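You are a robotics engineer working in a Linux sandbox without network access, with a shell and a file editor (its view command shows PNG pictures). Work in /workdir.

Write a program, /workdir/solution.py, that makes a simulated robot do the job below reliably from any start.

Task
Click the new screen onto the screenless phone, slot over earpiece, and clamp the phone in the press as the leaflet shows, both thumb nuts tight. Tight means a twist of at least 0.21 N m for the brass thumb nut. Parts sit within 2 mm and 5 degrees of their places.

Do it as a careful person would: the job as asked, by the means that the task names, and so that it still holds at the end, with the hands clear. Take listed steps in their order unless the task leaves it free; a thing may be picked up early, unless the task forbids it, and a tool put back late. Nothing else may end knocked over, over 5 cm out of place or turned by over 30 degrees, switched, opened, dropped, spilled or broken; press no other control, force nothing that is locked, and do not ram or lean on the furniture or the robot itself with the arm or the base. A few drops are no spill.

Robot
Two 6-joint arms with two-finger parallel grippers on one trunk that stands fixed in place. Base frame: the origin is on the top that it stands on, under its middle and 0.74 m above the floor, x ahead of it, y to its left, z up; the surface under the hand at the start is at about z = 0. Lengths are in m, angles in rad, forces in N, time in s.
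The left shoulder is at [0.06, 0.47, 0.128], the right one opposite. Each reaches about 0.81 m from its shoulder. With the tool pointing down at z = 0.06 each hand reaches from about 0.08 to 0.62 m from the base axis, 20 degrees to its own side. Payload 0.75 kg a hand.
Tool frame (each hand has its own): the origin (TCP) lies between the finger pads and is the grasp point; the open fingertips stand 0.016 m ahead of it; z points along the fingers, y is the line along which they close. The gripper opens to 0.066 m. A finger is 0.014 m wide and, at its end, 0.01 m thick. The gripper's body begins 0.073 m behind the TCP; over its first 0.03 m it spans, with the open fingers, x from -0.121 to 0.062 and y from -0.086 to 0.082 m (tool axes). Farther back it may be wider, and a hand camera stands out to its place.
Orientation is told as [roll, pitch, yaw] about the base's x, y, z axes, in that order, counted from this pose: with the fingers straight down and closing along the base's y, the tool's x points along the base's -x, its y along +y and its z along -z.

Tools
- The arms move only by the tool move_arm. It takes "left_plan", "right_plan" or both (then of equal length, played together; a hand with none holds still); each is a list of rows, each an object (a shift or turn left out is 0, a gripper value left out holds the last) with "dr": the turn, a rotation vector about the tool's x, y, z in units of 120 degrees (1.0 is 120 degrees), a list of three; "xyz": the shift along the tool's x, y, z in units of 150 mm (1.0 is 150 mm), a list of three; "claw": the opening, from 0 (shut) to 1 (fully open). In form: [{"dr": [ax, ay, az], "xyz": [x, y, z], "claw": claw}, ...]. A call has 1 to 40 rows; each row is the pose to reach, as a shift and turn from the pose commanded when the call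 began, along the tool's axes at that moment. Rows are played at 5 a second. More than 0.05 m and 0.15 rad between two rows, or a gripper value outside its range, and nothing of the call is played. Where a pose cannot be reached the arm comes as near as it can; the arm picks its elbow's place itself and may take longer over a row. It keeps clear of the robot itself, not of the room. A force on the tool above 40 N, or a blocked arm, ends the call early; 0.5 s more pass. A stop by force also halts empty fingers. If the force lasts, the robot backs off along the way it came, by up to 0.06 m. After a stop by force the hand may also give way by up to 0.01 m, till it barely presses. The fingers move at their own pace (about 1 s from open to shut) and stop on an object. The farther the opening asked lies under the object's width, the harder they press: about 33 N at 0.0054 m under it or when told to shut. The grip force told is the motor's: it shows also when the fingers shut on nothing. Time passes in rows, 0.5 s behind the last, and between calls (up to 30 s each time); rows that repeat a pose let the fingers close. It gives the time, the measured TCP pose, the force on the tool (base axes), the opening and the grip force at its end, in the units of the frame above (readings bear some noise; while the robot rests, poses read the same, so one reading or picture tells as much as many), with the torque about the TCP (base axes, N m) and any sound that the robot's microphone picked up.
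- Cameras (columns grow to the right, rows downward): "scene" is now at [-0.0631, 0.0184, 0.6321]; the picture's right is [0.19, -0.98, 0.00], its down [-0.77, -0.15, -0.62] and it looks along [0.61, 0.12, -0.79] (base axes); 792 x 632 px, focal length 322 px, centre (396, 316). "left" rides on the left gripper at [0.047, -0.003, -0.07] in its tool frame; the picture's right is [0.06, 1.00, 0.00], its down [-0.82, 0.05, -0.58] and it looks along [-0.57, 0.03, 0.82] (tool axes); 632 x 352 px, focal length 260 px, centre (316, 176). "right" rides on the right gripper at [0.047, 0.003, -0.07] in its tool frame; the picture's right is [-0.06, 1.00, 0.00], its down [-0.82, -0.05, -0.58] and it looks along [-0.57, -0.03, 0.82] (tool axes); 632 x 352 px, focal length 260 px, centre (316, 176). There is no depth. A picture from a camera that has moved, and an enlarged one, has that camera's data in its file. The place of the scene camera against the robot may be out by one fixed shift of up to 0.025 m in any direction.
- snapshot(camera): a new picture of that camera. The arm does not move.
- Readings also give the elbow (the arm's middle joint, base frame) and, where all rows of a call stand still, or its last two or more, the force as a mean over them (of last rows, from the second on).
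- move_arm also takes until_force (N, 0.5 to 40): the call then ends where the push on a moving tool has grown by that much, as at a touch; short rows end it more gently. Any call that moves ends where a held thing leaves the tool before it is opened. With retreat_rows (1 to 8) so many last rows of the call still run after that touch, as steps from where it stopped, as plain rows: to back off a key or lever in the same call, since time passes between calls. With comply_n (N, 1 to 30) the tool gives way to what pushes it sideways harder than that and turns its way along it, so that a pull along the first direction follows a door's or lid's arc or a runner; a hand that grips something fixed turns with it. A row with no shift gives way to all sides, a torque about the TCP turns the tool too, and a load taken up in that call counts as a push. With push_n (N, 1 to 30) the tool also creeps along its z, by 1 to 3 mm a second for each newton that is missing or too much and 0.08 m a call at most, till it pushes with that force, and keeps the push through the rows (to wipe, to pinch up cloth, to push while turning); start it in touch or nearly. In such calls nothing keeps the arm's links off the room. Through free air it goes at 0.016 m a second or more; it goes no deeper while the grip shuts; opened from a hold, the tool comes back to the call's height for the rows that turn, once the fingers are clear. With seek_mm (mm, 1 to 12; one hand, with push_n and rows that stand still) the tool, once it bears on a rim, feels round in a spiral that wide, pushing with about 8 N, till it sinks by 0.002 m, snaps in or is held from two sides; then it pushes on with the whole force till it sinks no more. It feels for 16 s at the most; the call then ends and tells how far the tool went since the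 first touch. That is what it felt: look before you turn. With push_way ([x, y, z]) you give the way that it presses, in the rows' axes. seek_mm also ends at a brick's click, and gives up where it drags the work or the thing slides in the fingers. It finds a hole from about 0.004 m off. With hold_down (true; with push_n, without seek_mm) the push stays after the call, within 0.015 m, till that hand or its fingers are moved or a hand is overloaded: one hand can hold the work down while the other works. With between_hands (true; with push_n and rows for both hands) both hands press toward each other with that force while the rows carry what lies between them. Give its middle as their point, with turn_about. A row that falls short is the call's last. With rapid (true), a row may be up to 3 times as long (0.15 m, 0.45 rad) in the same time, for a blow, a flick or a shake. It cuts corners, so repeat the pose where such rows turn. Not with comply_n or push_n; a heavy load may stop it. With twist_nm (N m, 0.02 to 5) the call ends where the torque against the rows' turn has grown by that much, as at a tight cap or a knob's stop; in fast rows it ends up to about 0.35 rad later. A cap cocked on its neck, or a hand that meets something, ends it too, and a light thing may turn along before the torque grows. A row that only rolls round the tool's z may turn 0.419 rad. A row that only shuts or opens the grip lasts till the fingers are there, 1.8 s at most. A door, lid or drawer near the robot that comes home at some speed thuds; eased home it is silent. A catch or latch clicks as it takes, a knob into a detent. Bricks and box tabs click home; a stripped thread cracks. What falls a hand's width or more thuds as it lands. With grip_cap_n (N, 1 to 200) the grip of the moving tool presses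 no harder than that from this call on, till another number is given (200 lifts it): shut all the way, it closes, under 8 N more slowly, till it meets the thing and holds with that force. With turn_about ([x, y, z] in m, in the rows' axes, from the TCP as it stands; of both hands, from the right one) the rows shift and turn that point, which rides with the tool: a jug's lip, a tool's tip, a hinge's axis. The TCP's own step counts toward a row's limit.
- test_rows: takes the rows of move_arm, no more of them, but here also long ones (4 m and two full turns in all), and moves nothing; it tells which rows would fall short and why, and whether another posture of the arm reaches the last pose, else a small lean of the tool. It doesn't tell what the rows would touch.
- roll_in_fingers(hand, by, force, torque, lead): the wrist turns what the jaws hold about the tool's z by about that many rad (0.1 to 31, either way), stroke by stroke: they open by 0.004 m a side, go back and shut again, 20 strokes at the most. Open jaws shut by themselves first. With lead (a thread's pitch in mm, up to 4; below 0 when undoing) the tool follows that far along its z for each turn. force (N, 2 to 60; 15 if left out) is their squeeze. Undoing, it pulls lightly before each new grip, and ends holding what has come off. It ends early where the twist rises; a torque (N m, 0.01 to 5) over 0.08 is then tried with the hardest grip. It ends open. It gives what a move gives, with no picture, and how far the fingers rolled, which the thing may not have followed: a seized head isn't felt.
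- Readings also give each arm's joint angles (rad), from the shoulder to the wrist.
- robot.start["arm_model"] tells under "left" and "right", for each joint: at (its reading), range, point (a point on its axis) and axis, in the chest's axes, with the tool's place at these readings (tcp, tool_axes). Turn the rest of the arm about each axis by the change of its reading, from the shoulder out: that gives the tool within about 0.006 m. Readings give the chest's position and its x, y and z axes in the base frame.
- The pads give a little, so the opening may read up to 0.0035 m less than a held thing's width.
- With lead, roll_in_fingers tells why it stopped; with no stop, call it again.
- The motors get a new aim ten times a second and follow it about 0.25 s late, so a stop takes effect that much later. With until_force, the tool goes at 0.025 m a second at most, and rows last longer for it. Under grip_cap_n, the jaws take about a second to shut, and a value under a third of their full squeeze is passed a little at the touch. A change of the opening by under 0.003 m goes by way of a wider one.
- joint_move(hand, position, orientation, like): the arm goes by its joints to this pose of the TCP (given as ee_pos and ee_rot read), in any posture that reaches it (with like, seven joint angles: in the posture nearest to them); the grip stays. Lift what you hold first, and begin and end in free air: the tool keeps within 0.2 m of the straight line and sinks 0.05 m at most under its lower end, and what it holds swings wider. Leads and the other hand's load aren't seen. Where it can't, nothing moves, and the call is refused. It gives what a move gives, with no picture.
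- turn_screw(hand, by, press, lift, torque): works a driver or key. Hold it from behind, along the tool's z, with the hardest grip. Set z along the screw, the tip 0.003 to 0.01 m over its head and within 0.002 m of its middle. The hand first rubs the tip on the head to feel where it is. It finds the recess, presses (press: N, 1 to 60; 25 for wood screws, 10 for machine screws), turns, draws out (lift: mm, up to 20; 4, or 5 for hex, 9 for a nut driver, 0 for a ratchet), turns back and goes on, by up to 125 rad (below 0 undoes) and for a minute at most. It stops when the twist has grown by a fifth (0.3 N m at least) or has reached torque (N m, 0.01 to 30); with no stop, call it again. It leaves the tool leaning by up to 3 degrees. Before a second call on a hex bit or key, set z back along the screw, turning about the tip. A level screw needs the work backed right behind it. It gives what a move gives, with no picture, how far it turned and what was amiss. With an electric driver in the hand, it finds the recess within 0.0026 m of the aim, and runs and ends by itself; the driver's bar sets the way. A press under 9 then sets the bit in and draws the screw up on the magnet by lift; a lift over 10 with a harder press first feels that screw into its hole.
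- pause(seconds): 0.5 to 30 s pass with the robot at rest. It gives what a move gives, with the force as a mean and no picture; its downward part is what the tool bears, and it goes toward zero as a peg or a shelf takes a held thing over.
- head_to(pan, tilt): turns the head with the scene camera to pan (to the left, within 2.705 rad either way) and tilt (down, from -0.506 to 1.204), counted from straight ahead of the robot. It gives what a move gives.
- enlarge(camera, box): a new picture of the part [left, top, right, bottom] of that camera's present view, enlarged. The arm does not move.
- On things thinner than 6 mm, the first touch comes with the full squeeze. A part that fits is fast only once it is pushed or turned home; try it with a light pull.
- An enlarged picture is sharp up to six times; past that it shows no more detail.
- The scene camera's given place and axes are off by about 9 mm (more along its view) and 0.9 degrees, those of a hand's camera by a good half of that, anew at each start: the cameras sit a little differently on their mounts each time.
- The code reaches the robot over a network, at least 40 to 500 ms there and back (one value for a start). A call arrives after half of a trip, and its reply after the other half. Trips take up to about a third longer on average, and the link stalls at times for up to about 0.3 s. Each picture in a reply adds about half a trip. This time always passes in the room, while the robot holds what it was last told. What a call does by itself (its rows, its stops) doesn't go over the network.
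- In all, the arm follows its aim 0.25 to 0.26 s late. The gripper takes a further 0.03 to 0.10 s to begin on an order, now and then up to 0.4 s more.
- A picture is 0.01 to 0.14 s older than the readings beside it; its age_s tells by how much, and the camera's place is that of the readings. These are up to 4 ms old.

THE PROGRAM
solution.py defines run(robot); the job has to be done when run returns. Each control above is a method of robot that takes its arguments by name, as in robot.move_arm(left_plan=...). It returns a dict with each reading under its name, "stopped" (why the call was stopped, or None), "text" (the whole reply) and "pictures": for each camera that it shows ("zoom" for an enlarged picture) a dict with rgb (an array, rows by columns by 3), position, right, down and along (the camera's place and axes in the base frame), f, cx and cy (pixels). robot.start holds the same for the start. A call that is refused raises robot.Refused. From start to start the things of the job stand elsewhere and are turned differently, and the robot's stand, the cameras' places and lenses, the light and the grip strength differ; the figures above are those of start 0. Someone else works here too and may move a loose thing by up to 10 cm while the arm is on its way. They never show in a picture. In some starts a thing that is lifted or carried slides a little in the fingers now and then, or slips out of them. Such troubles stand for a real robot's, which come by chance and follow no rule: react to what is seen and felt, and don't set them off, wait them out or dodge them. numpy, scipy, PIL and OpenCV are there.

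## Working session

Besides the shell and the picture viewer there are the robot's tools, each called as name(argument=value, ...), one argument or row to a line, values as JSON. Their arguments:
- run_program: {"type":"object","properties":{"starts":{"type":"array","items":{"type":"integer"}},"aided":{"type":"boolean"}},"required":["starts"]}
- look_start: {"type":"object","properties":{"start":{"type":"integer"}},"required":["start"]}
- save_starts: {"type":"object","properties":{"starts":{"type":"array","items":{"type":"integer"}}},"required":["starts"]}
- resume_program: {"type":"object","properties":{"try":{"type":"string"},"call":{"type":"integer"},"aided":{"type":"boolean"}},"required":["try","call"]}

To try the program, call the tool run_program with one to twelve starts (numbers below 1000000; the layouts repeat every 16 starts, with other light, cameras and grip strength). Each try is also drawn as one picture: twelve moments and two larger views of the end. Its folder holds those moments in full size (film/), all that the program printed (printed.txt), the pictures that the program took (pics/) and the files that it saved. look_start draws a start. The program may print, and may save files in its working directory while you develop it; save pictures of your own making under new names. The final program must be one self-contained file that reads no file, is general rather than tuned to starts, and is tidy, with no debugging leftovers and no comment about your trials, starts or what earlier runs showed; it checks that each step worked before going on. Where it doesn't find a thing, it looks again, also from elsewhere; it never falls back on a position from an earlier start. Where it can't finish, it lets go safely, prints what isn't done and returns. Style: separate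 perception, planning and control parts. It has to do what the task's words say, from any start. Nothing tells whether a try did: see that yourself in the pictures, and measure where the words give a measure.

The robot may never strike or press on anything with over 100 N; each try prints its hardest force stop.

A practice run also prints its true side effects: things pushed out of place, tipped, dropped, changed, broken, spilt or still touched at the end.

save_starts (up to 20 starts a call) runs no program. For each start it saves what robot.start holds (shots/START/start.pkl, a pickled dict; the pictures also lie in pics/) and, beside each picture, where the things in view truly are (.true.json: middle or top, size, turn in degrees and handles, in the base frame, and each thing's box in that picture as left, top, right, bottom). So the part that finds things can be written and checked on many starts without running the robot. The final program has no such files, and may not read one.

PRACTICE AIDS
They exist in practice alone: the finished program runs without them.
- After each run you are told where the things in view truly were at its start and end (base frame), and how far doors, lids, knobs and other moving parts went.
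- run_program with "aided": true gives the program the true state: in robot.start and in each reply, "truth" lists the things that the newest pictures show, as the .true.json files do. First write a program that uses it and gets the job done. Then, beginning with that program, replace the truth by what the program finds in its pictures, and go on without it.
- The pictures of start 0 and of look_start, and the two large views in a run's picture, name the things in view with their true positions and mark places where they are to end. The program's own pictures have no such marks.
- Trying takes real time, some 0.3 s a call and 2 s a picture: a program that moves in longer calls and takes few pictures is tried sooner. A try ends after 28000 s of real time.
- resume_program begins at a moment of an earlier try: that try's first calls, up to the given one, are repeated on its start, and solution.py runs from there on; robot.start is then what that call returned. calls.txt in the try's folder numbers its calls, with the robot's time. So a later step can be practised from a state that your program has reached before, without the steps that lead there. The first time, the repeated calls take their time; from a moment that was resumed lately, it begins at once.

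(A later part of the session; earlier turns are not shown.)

```bash
cd /workdir; cut -c1-190 runs/020_start0/printed.txt | grep -v "roll/small\|nudge\|grip/stroke\|  c\.\| tip in" | head -120
```

```text
[221    3s] plan nut (np.float64(1.1), 'right', 'grasp', '(0.0 0.0 21.8 | 0.0 0.0 0.0)', 'goal', '(318.9 -27.5 55.3 | 0.0 0.0 60.0)')
[222    5s]     l travel 13 rows; at (298.2 470.7 220.9 | 0.1 -0.2 0.0) lag [-0.8 -8.   3.4 -2.4  1.9 -0.1] F [0.6, 0.2, -0.2] Tz 0.01 gap 44.5
[224    9s]     r travel 29 rows; at (444.8 -216.4 83.0 | -0.1 -1.1 149.9) lag [ 0.9  2.2 -2.4  4.3 -5.6  1.8] F [3.8, 2.0, 0.0] Tz -0.02 gap 44.2
[225   11s] part nut False {'wide': True} hand moved (0.00 0.00 0.00 | 0.00 0.00 0.00) err (3.25 5.77 0.38 | -1.53 -0.33 -3.47)
[225   11s]        
Trying again: the nut is not where it was.
[226   12s]     r grip/back_out 1 rows; at (444.7 -216.5 83.0 | -0.1 -1.1 149.9) lag [ 0.8  1.7 -1.6  4.3 -5.9  1.8] F [2.1, 1.3, -0.2] Tz -0.01 gap 44.2
[227   16s]     r travel 29 rows; at (300.5 -469.6 219.6 | -0.2 -0.1 -0.1) lag [ 4.7  0.5  1.  -3.4 -3.3  6.7] F [0.5, -0.1, 0.7] Tz -0.01 gap 44.2
[230   21s] find nut True (476.4 -268.4 1.5 | 0.5 0.7 0.0) f.nut:0.98/81
[230   21s] plan nut (np.float64(2.11), 'right', 'grasp', '(0.0 0.0 21.8 | 0.0 0.0 0.0)', 'goal', '(318.9 -27.5 55.3 | 0.0 0.0 60.0)')
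[231   27s]     r travel 31 rows; at (477.2 -265.8 83.1 | -0.2 -0.7 149.7) lag [ 4.9  4.  -6.1 -0.4 -0.6 10.4] F [-1.3, -0.5, -0.9] Tz 0.02 gap 44.2
[232   28s] part nut True {'wide': True} hand moved (-2.61 0.30 -1.77 | 0.28 0.01 -0.11) err (0.01 5.83 -1.39 | -1.20 -0.51 -3.58)
[233   30s]     r go 6 rows; at (476.9 -268.7 40.0 | -0.2 -0.7 149.8) lag [ 0.6 -2.   4.5 -1.3 -6.4  4.1] F [-2.3, -1.1, -0.2] Tz 0.0 gap 44.2
[234   31s] part nut True {'wide': False} hand moved (0.45 -0.19 -0.35 | -0.10 -0.35 0.00) err (0.47 5.60 -1.73 | -1.32 -0.89 -3.60)
[235   32s]     r go 6 rows; at (476.8 -268.0 21.6 | -0.4 -0.7 149.7) lag [  0.2   0.    6.4   2.  -12.7   4. ] F [1.8, 0.6, -0.8] Tz 0.0 gap 44.2
[238   35s]     r grip/pick 1 rows; at (476.7 -268.8 22.4 | -0.1 -0.7 149.8) lag [-0.7 -0.7  3.4  1.3 -5.5  0.3] F [-0.5, 0.3, -0.2] Tz -0.02 gap 29.0
[239   42s]     r travel 35 rows; at (363.2 -26.1 96.7 | 0.2 -0.0 59.9) lag [ 0.7  3.  -4.5  4.  -0.3  0.6] F [-0.6, 0.1, -0.9] Tz -0.01 gap 29.0
[241   47s] stack nut True {} hand moved (-0.01 -1.69 0.54 | -0.53 0.33 0.27) err (5.89 -6.80 0.08 | -0.32 1.95 -3.20)
[241   47s]        part moved (-0.69 -0.02 0.10 | -0.46 0.65 0.00) in press (-83.9 -45.4 75.1 | 0.2 0.9 -30.3) in hand (-0.5 -0.2 -20.8 | -0.4 0.6 0.2)
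[242   52s]     r go 7 rows; at (318.7 -26.8 81.7 | 0.4 -0.3 59.8) lag [ 0.9  7.8  0.6  0.1 -3.8  2.4] F [0.4, 3.3, -1.8] Tz 0.0 gap 29.0
[251   65s] stack nut True {} hand moved (-0.26 -0.04 0.10 | 0.01 -0.01 -0.10) err (5.83 -6.93 0.14 | -0.06 1.84 -3.39)
[251   65s]        part moved (-0.10 0.04 0.13 | 0.08 0.11 -0.00) in press (-82.9 -0.1 64.1 | 0.1 -0.2 -30.0) in hand (-0.6 -0.2 -20.7 | -0.3 0.7 0.2)
[252   67s]     r sink 5 rows; at (319.5 -27.4 75.9 | 0.5 0.1 59.7) lag [-2.1 -0.9  0.5  1.1 -1.   0.6] F [1.3, 0.7, -2.5] Tz 0.02 gap 29.0
[254   71s] stack nut True {} hand moved (-0.22 -0.02 0.03 | 0.07 0.04 -0.01) err (5.61 -6.95 0.17 | 0.01 1.87 -3.40)
[254   71s]        part moved (-0.02 -0.03 0.12 | -0.05 -0.07 0.00) in press (-84.2 -0.4 55.2 | 0.0 0.8 -30.1) in hand (-0.6 -0.2 -20.6 | -0.4 0.6 0.2)
[255   72s]     r grip/let_go 1 rows; at (319.3 -27.0 76.1 | 0.5 0.0 59.7) lag [-1.6 -2.7  3.1  2.  -3.8  0.9] F [0.0, -0.2, -1.1] Tz 0.02 gap 36.2
[256   74s]     r go 5 rows; at (318.5 -27.6 111.0 | 0.6 0.0 59.7) lag [-0.3 -3.6  6.7  2.5 -3.1  0.1] F [0.1, -1.4, -0.4] Tz -0.01 gap 36.2
[258   77s] stack nut True {'wide': False} hand moved (-0.14 0.00 0.07 | -0.06 -0.14 -0.05) err (5.45 -6.99 0.24 | -0.08 1.73 -3.42)
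[258   77s]        part moved (-0.09 0.16 -0.07 | -0.42 -0.00 -0.00) in press (-84.2 -0.3 55.1 | -0.4 0.8 -30.1) in hand (-0.1 -1.3 -55.7 | -1.0 0.9 0.1)
       [('green pho', -90.0, 0, [0.014, 0.026]), ('screenles', -90.0, 0, [0.022, 0.029]), ('black pre', -90.0, 0, [0.03, 0.038]), ('red press', -90.0, 0, [0.038, 0.048]), ('new white', -90.0
[260   82s]     r travel 24 rows; at (318.5 -27.6 96.3 | 0.1 0.0 -59.6) lag [ 1.2 -1.1  4.5 -0.1 -4.6  1.8] F [2.4, 3.5, 0.2] Tz 0.01 gap 39.8
[262   86s] nut nut True {} hand moved (-0.72 0.69 0.48 | 0.49 -0.47 0.42) err (-8.90 -1.49 0.29 | 1.76 -1.51 -3.05)
[262   86s]        nut in press (-83.9 -0.1 55.2 | 0.0 0.1 -0.0) moved (0.06 -0.08 0.10 | 0.03 -0.01 -0.00)
[263   89s]     r go 6 rows; at (318.3 -27.5 76.9 | -0.1 0.1 -59.9) lag [ 0.3 -0.4  1.6  2.1 -0.1  3.8] F [-1.2, -1.8, -1.1] Tz -0.02 gap 39.8
[266   93s]     r roll/stroke 1 rows; at (318.5 -27.1 77.3 | -0.0 0.3 -70.3) lag [-0.4 -0.4  0.1  2.9 -2.6 -2.4] F [-1.1, -1.1, -0.9] Tz 0.01 gap 39.8
[268   99s]     r roll/stroke 12 rows; at (318.7 -27.2 78.4 | -0.6 0.4 -163.2) lag [-1.1 -0.5 -1.9 -0.6 -1.   7.3] F [0.7, 0.0, 0.4] Tz 0.01 gap 28.4
[270  104s]     r roll/stroke 12 rows; at (318.7 -26.5 78.2 | 0.1 0.3 -70.3) lag [ 0.4  0.1 -3.9  1.5 -0.6 -2.3] F [2.5, 3.6, -0.2] Tz -0.03 gap 37.3
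[272  110s]     r roll/stroke 12 rows; at (319.3 -27.1 79.1 | -0.7 0.5 -163.3) lag [-2.  -1.7 -2.  -0.7 -2.5  7.4] F [1.3, 1.0, 5.3] Tz -0.03 gap 28.4
[274  115s]     r roll/stroke 12 rows; at (318.3 -27.2 78.7 | -0.1 0.2 -69.8) lag [  0.3  -1.2  -3.4   1.7   3.1 -10.5] F [1.3, 0.6, -1.1] Tz 0.05 gap 37.5
[276  119s]     r roll/stroke 12 rows; at (319.5 -27.8 79.6 | -0.7 0.4 -163.4) lag [-3.6 -3.  -1.4  0.7 -0.4  7.6] F [1.1, -0.3, 0.8] Tz 0.0 gap 28.8
[278  122s]     r roll/run_down 6 rows; at (318.3 -26.4 79.1 | 0.4 -0.8 63.9) lag [ 1.2 -3.3 -1.   0.6 -0.8 -4.5] F [-0.3, -1.5, -1.2] Tz 0.0 gap 36.6
[280  126s] nut nut True {} hand moved (0.23 0.37 0.77 | 0.47 -0.61 -0.13) err (6.44 -6.03 0.91 | 0.38 1.19 -3.54)
[280  126s]        nut in press (-84.0 -0.0 54.1 | -0.1 0.1 0.0) moved (-0.04 -0.03 1.70 | -0.04 -0.01 0.00)
[283  131s]     r roll/stroke 6 rows; at (318.4 -27.7 77.3 | 0.2 -0.1 -69.8) lag [ 0.4  2.1 -4.2  0.3  3.6 -6.1] F [-1.3, -1.9, -1.9] Tz 0.01 gap 36.6
[285  135s]     r roll/stroke 12 rows; at (318.1 -27.0 77.9 | -0.4 0.6 -162.9) lag [ 0.1  1.1 -3.3 -0.2 -0.7  6.5] F [0.5, 1.6, 0.2] Tz 0.0 gap 28.9
[287  137s]     r roll/stroke 12 rows; at (319.0 -27.6 77.4 | 0.4 0.0 -70.0) lag [-0.2  0.7 -2.4 -0.4 -0.4 -3.6] F [1.2, 2.1, 1.1] Tz -0.02 gap 36.8
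[289  141s]     r roll/stroke 12 rows; at (318.0 -27.1 78.2 | -0.4 0.5 -163.1) lag [-0.3  1.3 -4.8  1.2  1.9  7.7] F [1.8, 1.5, 1.6] Tz 0.0 gap 28.9
[291  144s]     r roll/stroke 12 rows; at (318.5 -27.0 78.0 | 0.3 0.3 -69.9) lag [-0.5  0.3 -3.7  4.1 -0.  -5.8] F [-0.2, -1.5, -0.3] Tz -0.01 gap 37.1
[293  147s]     r roll/stroke 12 rows; at (318.3 -27.4 79.3 | -0.4 0.6 -163.1) lag [-0.6 -1.1 -4.4 -0.3  2.5  7.8] F [0.1, -0.8, 0.9] Tz 0.04 gap 29.2
[295  149s]     r roll/run_down 6 rows; at (318.3 -27.2 78.2 | -0.2 -1.1 64.0) lag [-0.1 -0.9 -5.1  2.1  4.8 -4.2] F [-0.5, -1.4, -1.1] Tz -0.04 gap 37.0
[297  153s] nut nut True {} hand moved (-0.06 -0.41 -1.19 | -0.41 0.68 -0.01) err (6.33 -6.45 -0.27 | -0.01 1.89 -3.54)
[297  153s]        nut in press (-84.0 -0.1 55.2 | -0.0 0.0 0.0) moved (-0.09 -0.11 3.95 | 0.01 -0.03 0.00)
[300  157s]     r roll/stroke 6 rows; at (318.9 -26.8 75.9 | 0.3 0.2 -70.1) lag [-0.5 -0.5  3.5  1.5 -8.7 -2.3] F [1.8, 2.6, 1.2] Tz -0.04 gap 37.0
[302  160s]     r roll/stroke 12 rows; at (318.9 -27.6 77.1 | -0.3 0.5 -163.3) lag [-2.  -1.3  2.1 -0.7 -3.8 10.5] F [1.8, -0.8, 0.3] Tz 0.03 gap 28.9
[304  162s]     r roll/stroke 12 rows; at (319.3 -26.9 78.2 | 0.3 0.2 -70.1) lag [-1.  -1.5 -2.6  0.7 -0.8 -2.6] F [1.4, 1.6, 0.4] Tz -0.02 gap 37.0
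[306  166s]     r roll/stroke 12 rows; at (319.3 -27.3 78.9 | -0.4 0.5 -163.2) lag [-2.4 -2.2 -2.5 -0.7  0.2  9.1] F [1.7, 3.3, -0.6] Tz 0.04 gap 28.7
[308  168s]     r roll/stroke 12 rows; at (318.4 -26.9 78.2 | 0.3 0.3 -69.7) lag [ 0.1 -3.7  1.2  1.8 -3.2 -8.7] F [-0.2, 0.8, -0.5] Tz 0.03 gap 37.0
[310  171s]     r roll/stroke 12 rows; at (319.0 -27.6 79.7 | -0.3 0.5 -163.1) lag [-1.9 -3.8 -2.4 -1.3  2.5  6.7] F [0.3, -2.1, -0.6] Tz 0.03 gap 28.4
[312  173s]     r roll/run_down 6 rows; at (318.7 -26.8 78.5 | 0.2 -0.5 64.2) lag [ 0.2 -2.9 -0.1  1.2 -0.9 -6.7] F [0.1, -0.2, -1.0] Tz 0.0 gap 36.6
[314  177s] nut nut True {} hand moved (-0.09 0.53 1.29 | 0.51 -0.32 0.17) err (6.34 -5.89 1.02 | 0.48 1.56 -3.38)
[314  177s]        nut in press (-83.9 0.0 54.3 | -0.0 0.1 -0.0) moved (0.01 -0.02 1.80 | -0.02 0.04 -0.00)
[316  180s]     r roll/stroke 6 rows; at (319.0 -27.2 77.3 | 0.4 0.0 -69.9) lag [-0.3 -0.1 -0.4  1.8 -3.6 -4.2] F [2.0, 3.0, 0.5] Tz -0.01 gap 36.6
[318  185s]     r roll/stroke 12 rows; at (318.5 -27.2 78.2 | -0.3 0.6 -163.1) lag [-0.7 -1.  -0.6  1.2 -2.7  8.3] F [1.4, 1.2, 1.0] Tz -0.05 gap 28.4
[320  188s]     r roll/stroke 12 rows; at (319.5 -27.4 77.2 | 0.5 0.0 -70.0) lag [-0.7 -0.8  1.2  0.3 -6.  -2.3] F [1.1, 3.1, -0.1] Tz -0.01 gap 37.4
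[322  191s]     r roll/stroke 12 rows; at (318.1 -27.1 78.6 | -0.3 0.6 -163.1) lag [ 0.1 -1.7 -0.6  1.1 -1.9  9.1] F [0.6, 0.8, 0.1] Tz 0.0 gap 28.0
[324  194s]     r roll/stroke 12 rows; at (318.6 -27.3 78.1 | 0.4 -0.1 -70.1) lag [ 0.9 -0.8 -1.9  0.1 -0.   0.4] F [0.0, -0.9, 0.7] Tz -0.03 gap 37.3
[326  198s]     r roll/stroke 12 rows; at (318.2 -27.0 78.7 | -0.3 0.6 -163.2) lag [ 0.1 -1.3 -1.7  1.1 -1.3 11. ] F [1.8, 2.3, 3.9] Tz -0.01 gap 28.3
[328  200s]     r roll/run_down 6 rows; at (318.4 -27.3 76.7 | -0.6 -0.7 64.2) lag [ 0.6 -2.4  2.6  0.4 -3.5 -7. ] F [2.1, 3.5, 0.5] Tz -0.04 gap 37.5
[330  205s] nut nut True {} hand moved (0.19 -0.13 -0.37 | -0.05 0.11 -0.11) err (6.52 -6.02 0.66 | 0.44 1.66 -3.49)
[330  205s]        nut in press (-83.8 -0.0 54.9 | 0.0 0.1 0.0) moved (0.09 -0.02 3.38 | 0.03 0.06 0.00)
[331  208s]     r roll/stroke 6 rows; at (318.5 -27.2 80.0 | 0.2 0.0 -69.8) lag [ 0.1 -1.8 -6.4  3.3  5.5 -6.2] F [0.8, 0.6, 1.5] Tz 0.02 gap 37.5
[333  211s]     r roll/stroke 12 rows; at (318.3 -27.3 80.6 | -0.4 0.6 -163.1) lag [-1.2 -5.3 -1.1  3.3 -0.   7.2] F [0.0, 0.9, 1.4] Tz 0.0 gap 28.7
[335  214s]     r roll/stroke 12 rows; at (318.9 -28.3 79.3 | 0.5 -0.1 -69.9) lag [ 0.  -5.2  2.1 -1.1 -1.1 -3.2] F [-1.5, -2.8, -0.2] Tz 0.01 gap 36.6
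[337  219s]     r roll/stroke 12 rows; at (317.6 -27.6 80.3 | -0.4 0.5 -162.9) lag [-0.3 -6.   1.   3.5 -0.1  5.1] F [-2.0, -3.4, 0.9] Tz 0.0 gap 29.0
[339  222s]     r roll/stroke 12 rows; at (318.4 -28.1 79.5 | 0.2 -0.1 -69.9) lag [ 0.  -3.5 -1.7  1.7  3.9 -3.9] F [-1.8, -2.5, -0.5] Tz 0.0 gap 36.9
[341  226s]     r roll/stroke 12 rows; at (318.1 -27.7 80.3 | -0.3 0.5 -163.0) lag [-1.  -4.8 -1.   2.7  1.5  5.6] F [-2.1, -2.0, 0.2] Tz 0.01 gap 29.0
[343  227s]     r roll/run_down 6 rows; at (319.2 -27.5 78.0 | -0.7 -0.8 64.2) lag [ 0.  -4.7  3.6 -1.7 -6.3 -5. ] F [1.3, 1.4, 0.0] Tz 0.06 gap 37.0
[345  232s] nut nut True {} hand moved (-0.08 -0.06 -0.04 | 0.16 0.01 0.09) err (6.43 -6.09 0.63 | 0.61 1.67 -3.40)
[345  232s]        nut in press (-83.9 -0.1 54.9 | 0.0 0.1 0.0) moved (0.01 -0.07 2.86 | 0.03 -0.02 0.00)
[348  236s]     r roll/stroke 6 rows; at (319.3 -26.7 76.6 | 0.4 0.1 -70.1) lag [ 0.2  4.5 -6.6  0.1 -0.2 -0.6] F [0.2, 0.1, -0.8] Tz 0.01 gap 37.0
[350  240s]     r roll/stroke 12 rows; at (318.4 -27.7 77.0 | -0.3 0.6 -163.1) lag [-0.5 -0.1  1.1 -0.4 -3.5  7.5] F [2.2, 2.5, -0.3] Tz 0.0 gap 29.0
[352  242s]     r roll/stroke 12 rows; at (318.8 -28.2 76.4 | 0.2 0.0 -69.7) lag [-0.7  0.5  1.2  1.2 -1.7 -9.8] F [-0.3, -1.4, -1.8] Tz 0.0 gap 36.6
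[354  246s]     r roll/stroke 12 rows; at (317.9 -27.9 77.3 | -0.3 0.5 -163.4) lag [ 0.  -0.  -0.   0.2 -0.3 12.9] F [-0.3, 1.1, -0.6] Tz -0.03 gap 29.0
[356  249s]     r roll/stroke 12 rows; at (319.0 -27.1 77.9 | 0.5 0.2 -69.8) lag [ 0.2 -0.7 -2.3  0.5 -2.2 -6.6] F [2.2, 3.6, -0.3] Tz 0.0 gap 36.8
[358  252s]     r roll/stroke 12 rows; at (318.8 -27.2 79.0 | -0.4 0.6 -163.2) lag [-1.2 -0.5 -5.   1.   1.5  8.5] F [0.1, -1.5, 0.6] Tz 0.02 gap 29.0
[360  255s]     r roll/run_down 6 rows; at (318.9 -27.9 77.6 | -0.6 -0.6 63.8) lag [-0.4 -1.1 -2.2 -0.1  2.6 -2.2] F [-1.3, -1.8, -1.3] Tz -0.03 gap 37.0
[362  259s] nut nut True {} hand moved (-0.16 -0.23 -0.50 | -0.45 0.20 -0.09) err (6.21 -6.33 0.11 | 0.16 1.89 -3.48)
[362  259s]        nut in press (-84.0 -0.1 55.0 | -0.0 0.1 0.0) moved (-0.05 -0.07 2.88 | -0.01 0.01 0.00)
[363  262s]     r roll/stroke 6 rows; at (319.5 -27.5 78.5 | 0.5 0.2 -69.9) lag [-1.  -2.5 -0.7  0.5 -3.4 -5.8] F [1.7, 3.6, 0.4] Tz 0.01 gap 37.0
[365  266s]     r roll/stroke 12 rows; at (318.4 -27.5 79.0 | -0.4 0.7 -163.3) lag [-0.1 -2.9 -0.7 -0.7 -1.7 11.9] F [0.6, 2.1, 1.6] Tz 0.0 gap 28.5
[367  268s]     r roll/stroke 12 rows; at (318.9 -27.3 78.5 | 0.5 0.3 -69.9) lag [-0.2 -2.7 -0.7  1.9 -3.2 -5.4] F [0.3, 1.3, -0.4] Tz -0.01 gap 36.5
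[369  273s]     r roll/stroke 12 rows; at (318.6 -28.0 79.1 | -0.4 0.5 -163.2) lag [-1.5 -3.2 -0.5  1.  -0.2  8.1] F [0.5, 0.5, -0.1] Tz -0.01 gap 28.4
[371  276s]     r roll/stroke 12 rows; at (318.5 -27.9 78.5 | 0.5 0.2 -69.9) lag [ 0.2 -4.8  3.4  1.1 -4.4 -4.8] F [-0.3, -1.6, -0.6] Tz -0.02 gap 37.4
[373  280s]     r roll/stroke 12 rows; at (318.3 -27.9 79.4 | -0.4 0.7 -163.2) lag [-0.4 -4.7  1.2 -0.6 -1.7  9.6] F [-0.9, -2.1, -0.6] Tz 0.0 gap 28.5
[375  282s]     r roll/run_down 6 rows; at (319.5 -26.6 80.0 | -0.2 -0.9 64.1) lag [ 0.  -4.8 -2.1  0.1 -3.  -4.9] F [1.3, 1.7, 0.5] Tz 0.01 gap 37.4
[377  287s] nut nut True {} hand moved (0.07 0.31 0.35 | 0.30 0.08 0.26) err (6.32 -6.00 0.46 | 0.47 1.96 -3.23)
[377  287s]        nut in press (-84.0 -0.1 55.0 | 0.0 0.1 -0.0) moved (-0.05 -0.09 2.70 | 0.05 0.05 -0.00)
[380  291s]     r roll/stroke 6 rows; at (319.6 -27.5 77.2 | 0.5 0.1 -69.7) lag [-0.5 -0.7 -0.6 -0.2 -2.9 -8.5] F [1.1, 2.0, 0.7] Tz 0.03 gap 37.4
[382  294s]     r roll/stroke 12 rows; at (318.1 -27.2 77.7 | -0.3 0.6 -163.0) lag [ 0.8 -0.6 -1.2 -0.3 -0.4  6.6] F [0.7, 1.3, -1.1] Tz -0.02 gap 28.4
[384  297s]     r roll/stroke 12 rows; at (318.8 -27.7 77.8 | 0.3 0.0 -70.1) lag [ 0.8 -1.2 -1.5 -0.6  1.4 -1.2] F [0.0, -0.4, -0.3] Tz -0.01 gap 37.5
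[386  301s]     r roll/stroke 12 rows; at (318.3 -27.4 78.0 | -0.4 0.7 -163.2) lag [ 0.4 -3.2  2.5 -0.6 -4.3 10.1] F [-0.2, 0.0, -0.3] Tz 0.01 gap 28.5
[388  303s]     r roll/stroke 12 rows; at (319.0 -27.5 77.9 | 0.4 0.1 -70.0) lag [ 0.3 -1.8 -0.7  0.3 -0.9 -2.8] F [3.0, 1.7, -0.2] Tz -0.04 gap 37.6
[390  307s]     r roll/stroke 12 rows; at (318.4 -27.4 78.2 | -0.5 0.7 -163.2) lag [-0.3 -4.3  3.7  0.9 -6.   9. ] F [1.0, 2.1, 2.1] Tz -0.02 gap 29.0
[392  309s]     r roll/run_down 6 rows; at (318.6 -27.7 77.5 | -0.4 -0.4 64.1) lag [  0.1  -4.    3.2   0.3  -1.6 -11.2] F [-1.0, -0.2, -1.0] Tz 0.0 gap 36.9
[394  313s] nut nut True {} hand moved (0.47 -0.26 -1.49 | -0.62 -0.09 -0.38) err (6.77 -6.23 -1.04 | -0.17 1.89 -3.60)
[394  313s]        nut in press (-84.0 -0.1 56.0 | -0.0 0.0 0.0) moved (-0.07 -0.12 3.85 | -0.01 -0.05 0.00)
[395  315s]     r roll/stroke 6 rows; at (318.4 -27.7 78.2 | 0.3 0.2 -69.5) lag [  0.4  -3.8   1.7   2.1  -1.3 -11.1] F [0.9, 0.2, 0.7] Tz 0.0 gap 36.9
[397  319s]     r roll/stroke 12 rows; at (318.3 -27.4 79.0 | -0.6 0.6 -163.0) lag [-0.2 -5.1  2.7  1.  -4.1  7.2] F [-0.6, -1.8, 0.1] Tz -0.01 gap 28.9
[399  322s]     r roll/stroke 12 rows; at (318.9 -27.4 78.7 | 0.5 0.3 -69.8) lag [ 0.4 -5.5  3.1  0.6 -5.4 -6.6] F [-1.0, -1.6, -1.0] Tz 0.03 gap 36.9
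[401  325s]     r roll/stroke 12 rows; at (318.2 -27.4 79.4 | -0.6 0.6 -163.0) lag [-0.  -5.6  2.2  1.  -3.2  7.3] F [-0.2, -1.6, 0.3] Tz 0.0 gap 29.3
[403  327s]     r roll/stroke 12 rows; at (319.0 -27.7 79.3 | 0.4 0.2 -69.9) lag [ 0.1 -4.7 -0.4  0.4  0.2 -5. ] F [1.0, -0.1, 0.8] Tz -0.01 gap 36.7
[405  331s]     r roll/stroke 12 rows; at (318.2 -27.6 80.1 | -0.6 0.6 -162.8) lag [-0.5 -7.4  3.   1.9 -2.8  2.6] F [-0.9, -3.7, -0.1] Tz 0.01 gap 29.2
[407  333s]     r roll/run_down 6 rows; at (318.6 -28.5 80.6 | 0.2 -0.6 64.2) lag [-0.4 -7.6  3.7  1.2 -0.6 -6.9] F [-0.6, -1.5, -0.7] Tz 0.02 gap 37.2
[409  337s] nut nut True {} hand moved (-0.51 0.27 1.53 | 0.70 -0.06 0.37) err (6.29 -5.95 0.51 | 0.54 1.81 -3.25)
[409  337s]        nut in press (-83.8 0.0 54.7 | -0.0 0.1 0.0) moved (0.08 0.01 1.50 | 0.01 0.04 0.00)
[416  343s]     r roll/stroke 6 rows; at (318.0 -27.4 76.8 | 0.3 0.3 -69.8) lag [-0.2 -0.2 -0.5  3.9  0.7 -8.4] F [-0.7, -0.4, -0.7] Tz 0.01 gap 37.2
[418  346s]     r roll/stroke 12 rows; at (318.0 -27.3 77.6 | -0.5 0.6 -162.9) lag [-0.4 -1.5  0.5  0.9 -1.4  3.6] F [0.2, -0.5, 0.1] Tz 0.0 gap 29.1
[420  349s]     r roll/stroke 12 rows; at (318.1 -27.3 77.2 | 0.5 0.3 -69.7) lag [ 0.8 -2.2  1.7  1.1 -2.4 -8.7] F [1.5, 2.4, -0.4] Tz 0.05 gap 36.9
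[422  352s]     r roll/stroke 12 rows; at (318.5 -27.5 77.8 | -0.6 0.7 -163.4) lag [-1.6 -3.1  2.5  1.2 -4.1 10.3] F [0.1, 0.0, 0.9] Tz -0.02 gap 29.0
[424  354s]     r roll/stroke 12 rows; at (318.7 -27.3 78.2 | 0.3 0.4 -69.8) lag [ -1.6  -1.4  -3.3   4.7   2.5 -10. ] F [0.6, 0.7, 0.0] Tz 0.01 gap 36.9
```

```bash
cd /workdir; ls; ls src dev runs; wc -l src/*.py; cat build.sh
```

```text
build.sh
dev
pics
runs
shots
solution.py
src
start0
dev:
P.pkl
__pycache__
base.py
debug.py
exp1.py
exp2.py
exp3.py
exp4.py
exp5.py
exp6.py
exp7.py
exp8.py
exp9.py
fingerP.pkl
fingers_dev.py
kin.py
mont.py
parfit.py
plan_all.py
shapes_dev.py
util.py

runs:
002_start0
003_start0
004_start0
005_start0
006_start0
007_start0
007_start8
008_start0
009_start0
010_start0
011_start0
011_start5
012_start0
013_start0
014_start0
015_start0
016_start0
017_start0
018_start0
019_start0
020_start0

src:
a_head.py
b_shapes.py
c_vision.py
d_bench.py
e_control.py
f_plan.py
g_job.py
  191 src/a_head.py
  144 src/b_shapes.py
  345 src/c_vision.py
  239 src/d_bench.py
  317 src/e_control.py
  150 src/f_plan.py
  349 src/g_job.py
 1735 total
#!/bin/bash
# build.sh final | build.sh dev [RESUME tuple] [LAST] [experiment file]
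cd /workdir
cat src/*.py > solution.py
if [ "$1" != final ]; then
  cat dev/debug.py >> solution.py
  echo "RESUME = ${2:-None}" >> solution.py; echo "LAST = ${3:-99}" >> solution.py
  [ -n "$4" ] && cat "$4" >> solution.py
fi
python3 -c "compile(open('/workdir/solution.py').read(),'s','exec')" && wc -l solution.py
```

```bash
cd /workdir; cat src/a_head.py src/b_shapes.py
```

```text
"""Fit a new screen to a phone and clamp it in the screen press.

The program has four parts: geometry (poses and the shapes of the things),
perception (finding those shapes in pictures), control (moving the soft arms
precisely) and planning (grasps and the steps of the leaflet).
"""
import re
from collections import namedtuple
from itertools import product

import cv2
import numpy as np
from scipy.spatial import ConvexHull
from scipy.spatial.transform import Rotation

MM = 1e-3
DEG = np.pi / 180


# =============================================================================
# Geometry
# =============================================================================

def pose(position=(0, 0, 0), turn=(0, 0, 0)):
    """A 4 x 4 pose from a position and a rotation vector."""
    T = np.eye(4)
    T[:3, :3] = cv2.Rodrigues(np.array(turn, float))[0]
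    T[:3, 3] = position
    return T


def inv(T):
    out = np.eye(4)
    out[:3, :3] = T[:3, :3].T
    out[:3, 3] = -T[:3, :3].T @ T[:3, 3]
    return out


def between(A, B):
    """Shift and turn (six numbers) from pose A to pose B, in A's axes."""
    D = inv(A) @ B
    return np.r_[D[:3, 3], Rotation.from_matrix(D[:3, :3]).as_rotvec()]


def moved(T, step):
    """The pose T after a shift and turn in its own axes."""
    return T @ pose(step[:3], step[3:])


def shifted(T, shift):
    """The pose T after a shift in the base's axes."""
    return pose(shift) @ T


def raised(T, height):
    return shifted(T, (0, 0, height))


def apply(T, points):
    return np.asarray(points, float) @ T[:3, :3].T + T[:3, 3]


def flat(x, y, z, yaw):
    return pose((x, y, z), (0, 0, yaw))


def yaw_of(T):
    return np.arctan2(T[1, 0], T[0, 0])


def tilt_of(T):
    return np.arccos(np.clip(T[2, 2], -1, 1))


def wrap(angle):
    return (angle + np.pi) % (2 * np.pi) - np.pi


def norm(v):
    return float(np.linalg.norm(v))


def spread(xy, z, tilt, yaw):
    """Standard deviations of a pose, given in mm and degrees."""
    return np.array([xy * MM, xy * MM, z * MM, tilt * DEG, tilt * DEG, yaw * DEG])


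ANY = (0, 0, 0)
LIGHTER = (0.58, 0.58, 0.58)
DARKER = (-0.58, -0.58, -0.58)
BLUER = (-0.7, 0, 0.7)
LESS_RED = (-0.8, 0.6, 0)
REDDER = (1, 0, 0)


class Shape:
    """What a camera can see of a thing. Sizes are given in mm and kept in m.

    Edges are points with a tangent. Their contrast is the change of colour
    from the left of the tangent to its right, or ANY. Rods are upright
    cylinders, whose outline depends on the view. Solids hide what is behind
    them. Patches (class, weight, x0, x1, y0, y1) tell the colours from above.
    """

    def __init__(self, length=0.0, width=0.0, top=0.0, symmetry=np.pi):
        self.length, self.width, self.top = length * MM, width * MM, top * MM
        self.symmetry = symmetry
        self.edges = np.zeros((0, 10))
        self.rods = []
        self.solids = []
        self.corners = []
        self.patches = []

    def _add(self, points, tangents, contrast, weight):
        rest = np.tile(np.r_[contrast, weight], (len(points), 1))
        self.edges = np.vstack([self.edges, np.c_[points * MM, tangents, rest]])

    def line(self, a, b, count, contrast=ANY, weight=1.0):
        a, b = np.array(a, float), np.array(b, float)
        t = (np.arange(count) + 0.8) / (count + 0.6)
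        self._add(a + t[:, None] * (b - a), np.tile((b - a) / norm(b - a), (count, 1)), contrast, weight)

    def ring(self, x, y, z, radius, count, contrast=ANY, weight=1.0, start=0.0, sweep=2 * np.pi):
        a = start + sweep * (np.arange(count) + 0.5) / count
        points = np.c_[x + radius * np.cos(a), y + radius * np.sin(a), np.full(count, z)]
        self._add(points, np.c_[-np.sin(a), np.cos(a), np.zeros(count)], contrast, weight)

    def frame(self, x0, x1, y0, y1, z, counts, contrast=ANY, weight=1.0, corner=0.0):
        """A level rectangle, with round corners if their radius is given."""
        c = corner
        self.line((x0 + c, y0, z), (x1 - c, y0, z), counts[0], contrast, weight)
        self.line((x1, y0 + c, z), (x1, y1 - c, z), counts[1], contrast, weight)
        self.line((x1 - c, y1, z), (x0 + c, y1, z), counts[0], contrast, weight)
        self.line((x0, y1 - c, z), (x0, y0 + c, z), counts[1], contrast, weight)
        if c:
            for k, (x, y) in enumerate([(x1 - c, y1 - c), (x0 + c, y1 - c), (x0 + c, y0 + c), (x1 - c, y0 + c)]):
                self.ring(x, y, z, c, 3, contrast, weight, k * np.pi / 2, np.pi / 2)

    def rod(self, x, y, z0, z1, radius, count, weight=1.0):
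        self.rods.append((x * MM, y * MM, z0 * MM, z1 * MM, radius * MM, count, weight))

    def hull(self, points):
        self.corners.append(np.array(points, float) * MM)
        self.solids.append(np.unique(ConvexHull(self.corners[-1]).equations.round(7), axis=0))

    def block(self, x0, x1, y0, y1, z0, z1, corner=0.0):
        c = 0.6 * corner
        outline = [(x, y) for x in (x0 + c, x1 - c) for y in (y0, y1)]
        outline += [(x, y) for x in (x0, x1) for y in (y0 + c, y1 - c)]
        self.hull([(x, y, z) for x, y in outline for z in (z0, z1)])

    def drum(self, x, y, z0, z1, radius):
        angles = np.arange(16) * np.pi / 8
        self.hull([(x + radius * np.cos(a), y + radius * np.sin(a), z) for a in angles for z in (z0, z1)])

    def edges_from(self, eye):
        """All edges, with the rods' outlines as seen from a point."""
        parts = [self.edges]
        for x, y, z0, z1, radius, count, weight in self.rods:
            bearing = np.arctan2(eye[1] - y, eye[0] - x)
            half = np.arccos(min(1.0, radius / max(np.hypot(eye[0] - x, eye[1] - y), 1e-6)))
            for a in (bearing - half, bearing + half):
                rows = np.tile([x + radius * np.cos(a), y + radius * np.sin(a), 0, 0, 0, 1, *ANY, weight], (count, 1))
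                rows[:, 2] = z0 + (z1 - z0) * (np.arange(count) + 0.5) / count
                parts.append(rows)
        return np.vstack(parts)


class Body:
    """A shape (or a camera) with its pose, which may ride on another body."""

    def __init__(self, name, shape=None, local=None, parent=None):
        self.name, self.shape, self.parent = name, shape, parent
        self.local = np.eye(4) if local is None else local

    @property
    def world(self):
        return self.local if self.parent is None else self.parent.world @ self.local

    def attach(self, parent):
        world = self.world
        self.parent = parent
        self.put(world)

    def put(self, world):
        self.local = world if self.parent is None else inv(self.parent.world) @ world

    def rides_on(self, other):
        return self is other or (self.parent is not None and self.parent.rides_on(other))


STUD_X, STUD_TOP, RIB_TOP = 84 * MM, 61 * MM, 14 * MM
THREAD_LEAD = 1.25 * MM / (2 * np.pi)
FINGER_TIP = np.array([4.0, 0, 15.8]) * MM
FULL_GAP = 66 * MM


def surround(colour, half_length, half_width, weight):
    """Patches that ask for another colour all round a rectangle."""
    x, y = half_length, half_width
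    boxes = [(-x, x, y + 5, y + 9), (-x, x, -y - 9, -y - 5), (x + 5, x + 9, -y, y), (-x - 9, -x - 5, -y, y)]
    return [(colour, -weight / 4, *box) for box in boxes]


def press_shape():
    x, y = 111.65, 45.25
    s = Shape(2 * x, 2 * y, 14)
    s.frame(-x, x, -y, y, 13.3, (30, 14))
    s.frame(-x, x, -y, y, 0.5, (14, 6), weight=0.3)
    s.block(-x, x, -y, y, 0, 13.3)
    for k in (-1, 1):
        s.line((k * 133.5, -11.7, 5.5), (k * 133.5, 11.7, 5.5), 5)
        for j in (-1, 1):
            s.line((k * x, j * 11.7, 5.5), (k * 133.5, j * 11.7, 5.5), 4)
        s.ring(k * 124, 0, 8.8, 4.5, 10, weight=0.5)
        s.block(k * x, k * 133.5, -11.7, 11.7, 0, 5.4)
        s.rod(k * 84, 0, 15, 58.8, 3.9, 16)
        s.ring(k * 84, 0, 13.8, 3.9, 12)
        s.ring(k * 84, 0, 43.6, 3.9, 12, weight=0.5)
        s.ring(k * 84, 0, 60.8, 2.9, 12)
        s.drum(k * 84, 0, 13.8, 58.8, 3.9)
    s.patches = [('grey', 1, -108, 108, -42, 42)] + surround('grey', 111, 45, 0.9)
    return s


def mould_shape():
    x, y, floor, wall = 96.9, 25.9, 7.7, 11.8
    s = Shape(2 * x, 2 * y, 8)
    s.block(-x, x, -y, y, 0, floor)
    for k in (-1, 1):
        s.ring(k * 84, 0, floor, 4.87, 16)
        for z, weight in ((floor, 1), (0.2, 0.4)):
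            s.line((k * x, -y, z), (k * x, y, z), 10, weight=weight)
            s.line((-48.8, k * y, z), (48.8, k * y, z), 18, weight=weight)
            for j in (-1, 1):
                s.line((k * 65.7, j * y, z), (k * x, j * y, z), 6, weight=weight)
        for end in (64, 65.7):
            s.line((k * end, -30, wall), (k * end, 30, wall), 8, weight=0.5)
        s.block(k * 48.8, k * 65.7, -32.8, 32.8, 0, floor)
        s.block(k * 64, k * 65.7, -32.8, 32.8, 0, wall)
        for j in (-1, 1):
            s.line((k * 48.8, j * 32.8, wall), (k * 65.7, j * 32.8, wall), 4)
            s.line((k * 48.8, j * 32.8, 0.2), (k * 65.7, j * 32.8, 0.2), 4, weight=0.4)
            s.line((k * 48.8, j * 31, wall), (k * 64, j * 31, wall), 3, weight=0.4)
            s.line((k * 48.8, j * y, floor), (k * 48.8, j * 30, floor), 2)
            s.block(k * 48.8, k * 65.7, j * 31, j * 32.8, 0, wall)
    s.patches = [('green', 1, -94, 94, -22, 22)] + surround('green', 97, 29, 0.5)
    return s


def slab_shape(x, y, top, colour):
    """The pad or the plate: a slab with a hole for each stud."""
    s = Shape(2 * x, 2 * y, top)
    s.frame(-x, x, -y, y, top - 0.3, (32, 12))
    s.frame(-x, x, -y, y, 0.25, (24, 8), weight=0.4)
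    s.block(-x, x, -y, y, 0, top - 0.3)
    for k in (-1, 1):
        s.ring(k * 84, 0, top - 0.3, 4.85, 16)
    s.patches = [(colour, 1, 3 - x, x - 3, 3 - y, y - 3)] + surround(colour, x, y + 3, 0.8)
    return s


def phone_shape():
    """The open phone, with its earpiece toward -x."""
    x, y, floor = 62.45, 29.42, 5.5
    s = Shape(2 * x, 2 * y, floor, symmetry=2 * np.pi)
    s.frame(-x, x, -y, y, 6.7, (18, 8), LESS_RED, 0.5, corner=7.9)
    s.frame(-58.67, 58.67, -25.58, 25.58, floor, (18, 8), DARKER, 0.7, corner=4.7)
    s.frame(-22.05, 46.1, -20, 20, floor, (16, 10), LIGHTER)
    s.frame(-44.1, -30.1, -14, 14, floor, (4, 8), BLUER)
    s.frame(-56.1, -51.1, -8, 8, floor, (1, 4), LIGHTER)
    s.ring(-53.6, 15, floor, 2.3, 8, LIGHTER)
    s.block(-x, x, -y, y, 0, floor, corner=7.9)
    s.patches = [('brass', 0.6, -42, -32, -12, 12), ('dim', 0.4, -19, 43, -17, 17), ('brass', -0.5, -24, 50, -22, 22),
                 ('brass', -0.3, -58, -50, -20, 20), ('dark', -0.2, -28, -25, -20, 20), ('dark', -0.2, 49, 55, -20, 20)]
    return s


def screen_shape():
    """The screen, with its slot toward -x."""
    x, y, top = 61, 28.13, 2
    s = Shape(2 * x, 2 * y, top, symmetry=2 * np.pi)
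    s.frame(-x, x, -y, y, top, (18, 10), DARKER, 0.7, corner=7)
    s.frame(-45.76, 45.76, -25.3, 25.3, top, (20, 12), LIGHTER)
    s.frame(47.8, 57.7, -26.8, -15, top, (3, 3), REDDER)
    s.frame(-54.75, -51.9, -5.5, 5.5, top, (0, 3), LIGHTER)
    s.ring(-53.3, 14.9, top, 1.57, 6, LIGHTER)
    s.block(-x, x, -y, y, 0, top, corner=7)
    s.patches = [('dim', 0.35, -42, 42, -22, 22), ('white', 0.2, -58, -49, -24, -10), ('white', 0.2, 49, 58, -8, 24),
                 ('green', 0.25, 50, 56, -24, -16), ('green', -0.3, -58, 44, -24, 24), ('white', -0.2, -42, 42, -22, 22)]
    return s


def nut_shape():
    s = Shape(30, 30, 16, symmetry=0)
    s.ring(0, 0, 15.55, 15, 40)
    s.ring(0, 0, 15.55, 4.35, 16)
    s.ring(0, 0, 4.2, 15, 32, weight=0.6)
    s.rod(0, 0, 5, 14.5, 15, 4, 0.5)
    s.drum(0, 0, 4.2, 15.55, 15)
    s.patches = [('brass', 1, -10, 10, -10, 10)] + surround('brass', 15, 15, 0.7)
    return s


def finger_shape(k):
    """The finger on the tool's side k (1 or -1), in the tool's axes with the gripper shut."""
    s = Shape()
    s.line((8, -k * 0.13, 15.85), (-0.84, -k * 0.2, 15.72), 10)
    s.line((-0.84, -k * 0.2, 15.72), (-18.88, k * 4.73, -35), 30)
    s.line((8.82, k * 2.0, 15.84), (16.1, k * 17.4, -20), 30)
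    s.line((2.4, k * 1.9, -1.3), (7.16, k * 4.15, -25), 12)
    return s


def blade_shape(k):
    """The room that a finger takes, a little widened."""
    s = Shape()
    s.hull([(x, k * y, z) for x, y, z in [(-1.5, -0.8, 16.5), (9.6, -0.8, 16.5), (-1.5, 2.8, 16.5), (9.6, 2.8, 16.5),
                                         (-27, 6, -55), (-27, 28, -55), (24, 6, -55), (24, 30, -55),
                                         (18, 20, -22), (-15, 20, -22)]])
    s.block(10, 27, k * 3, k * 27, -55, -30)
    s.block(-30, 28, k * 3, k * 45, -75, -55)
    return s


def gripper_shape():
    """The room that the gripper's body takes: rail, housing, camera and wrist."""
    s = Shape()
    s.block(-30, 30, -86, 86, -105, -73)
    s.block(-121, -30, -30, 30, -150, -73)
    s.hull([(x, y, z) for x, z in [(30, -82), (64, -58), (77, -77), (43, -101)] for y in (-22, 22)])
    s.block(-40, 40, -45, 45, -240, -105)
    return s
```

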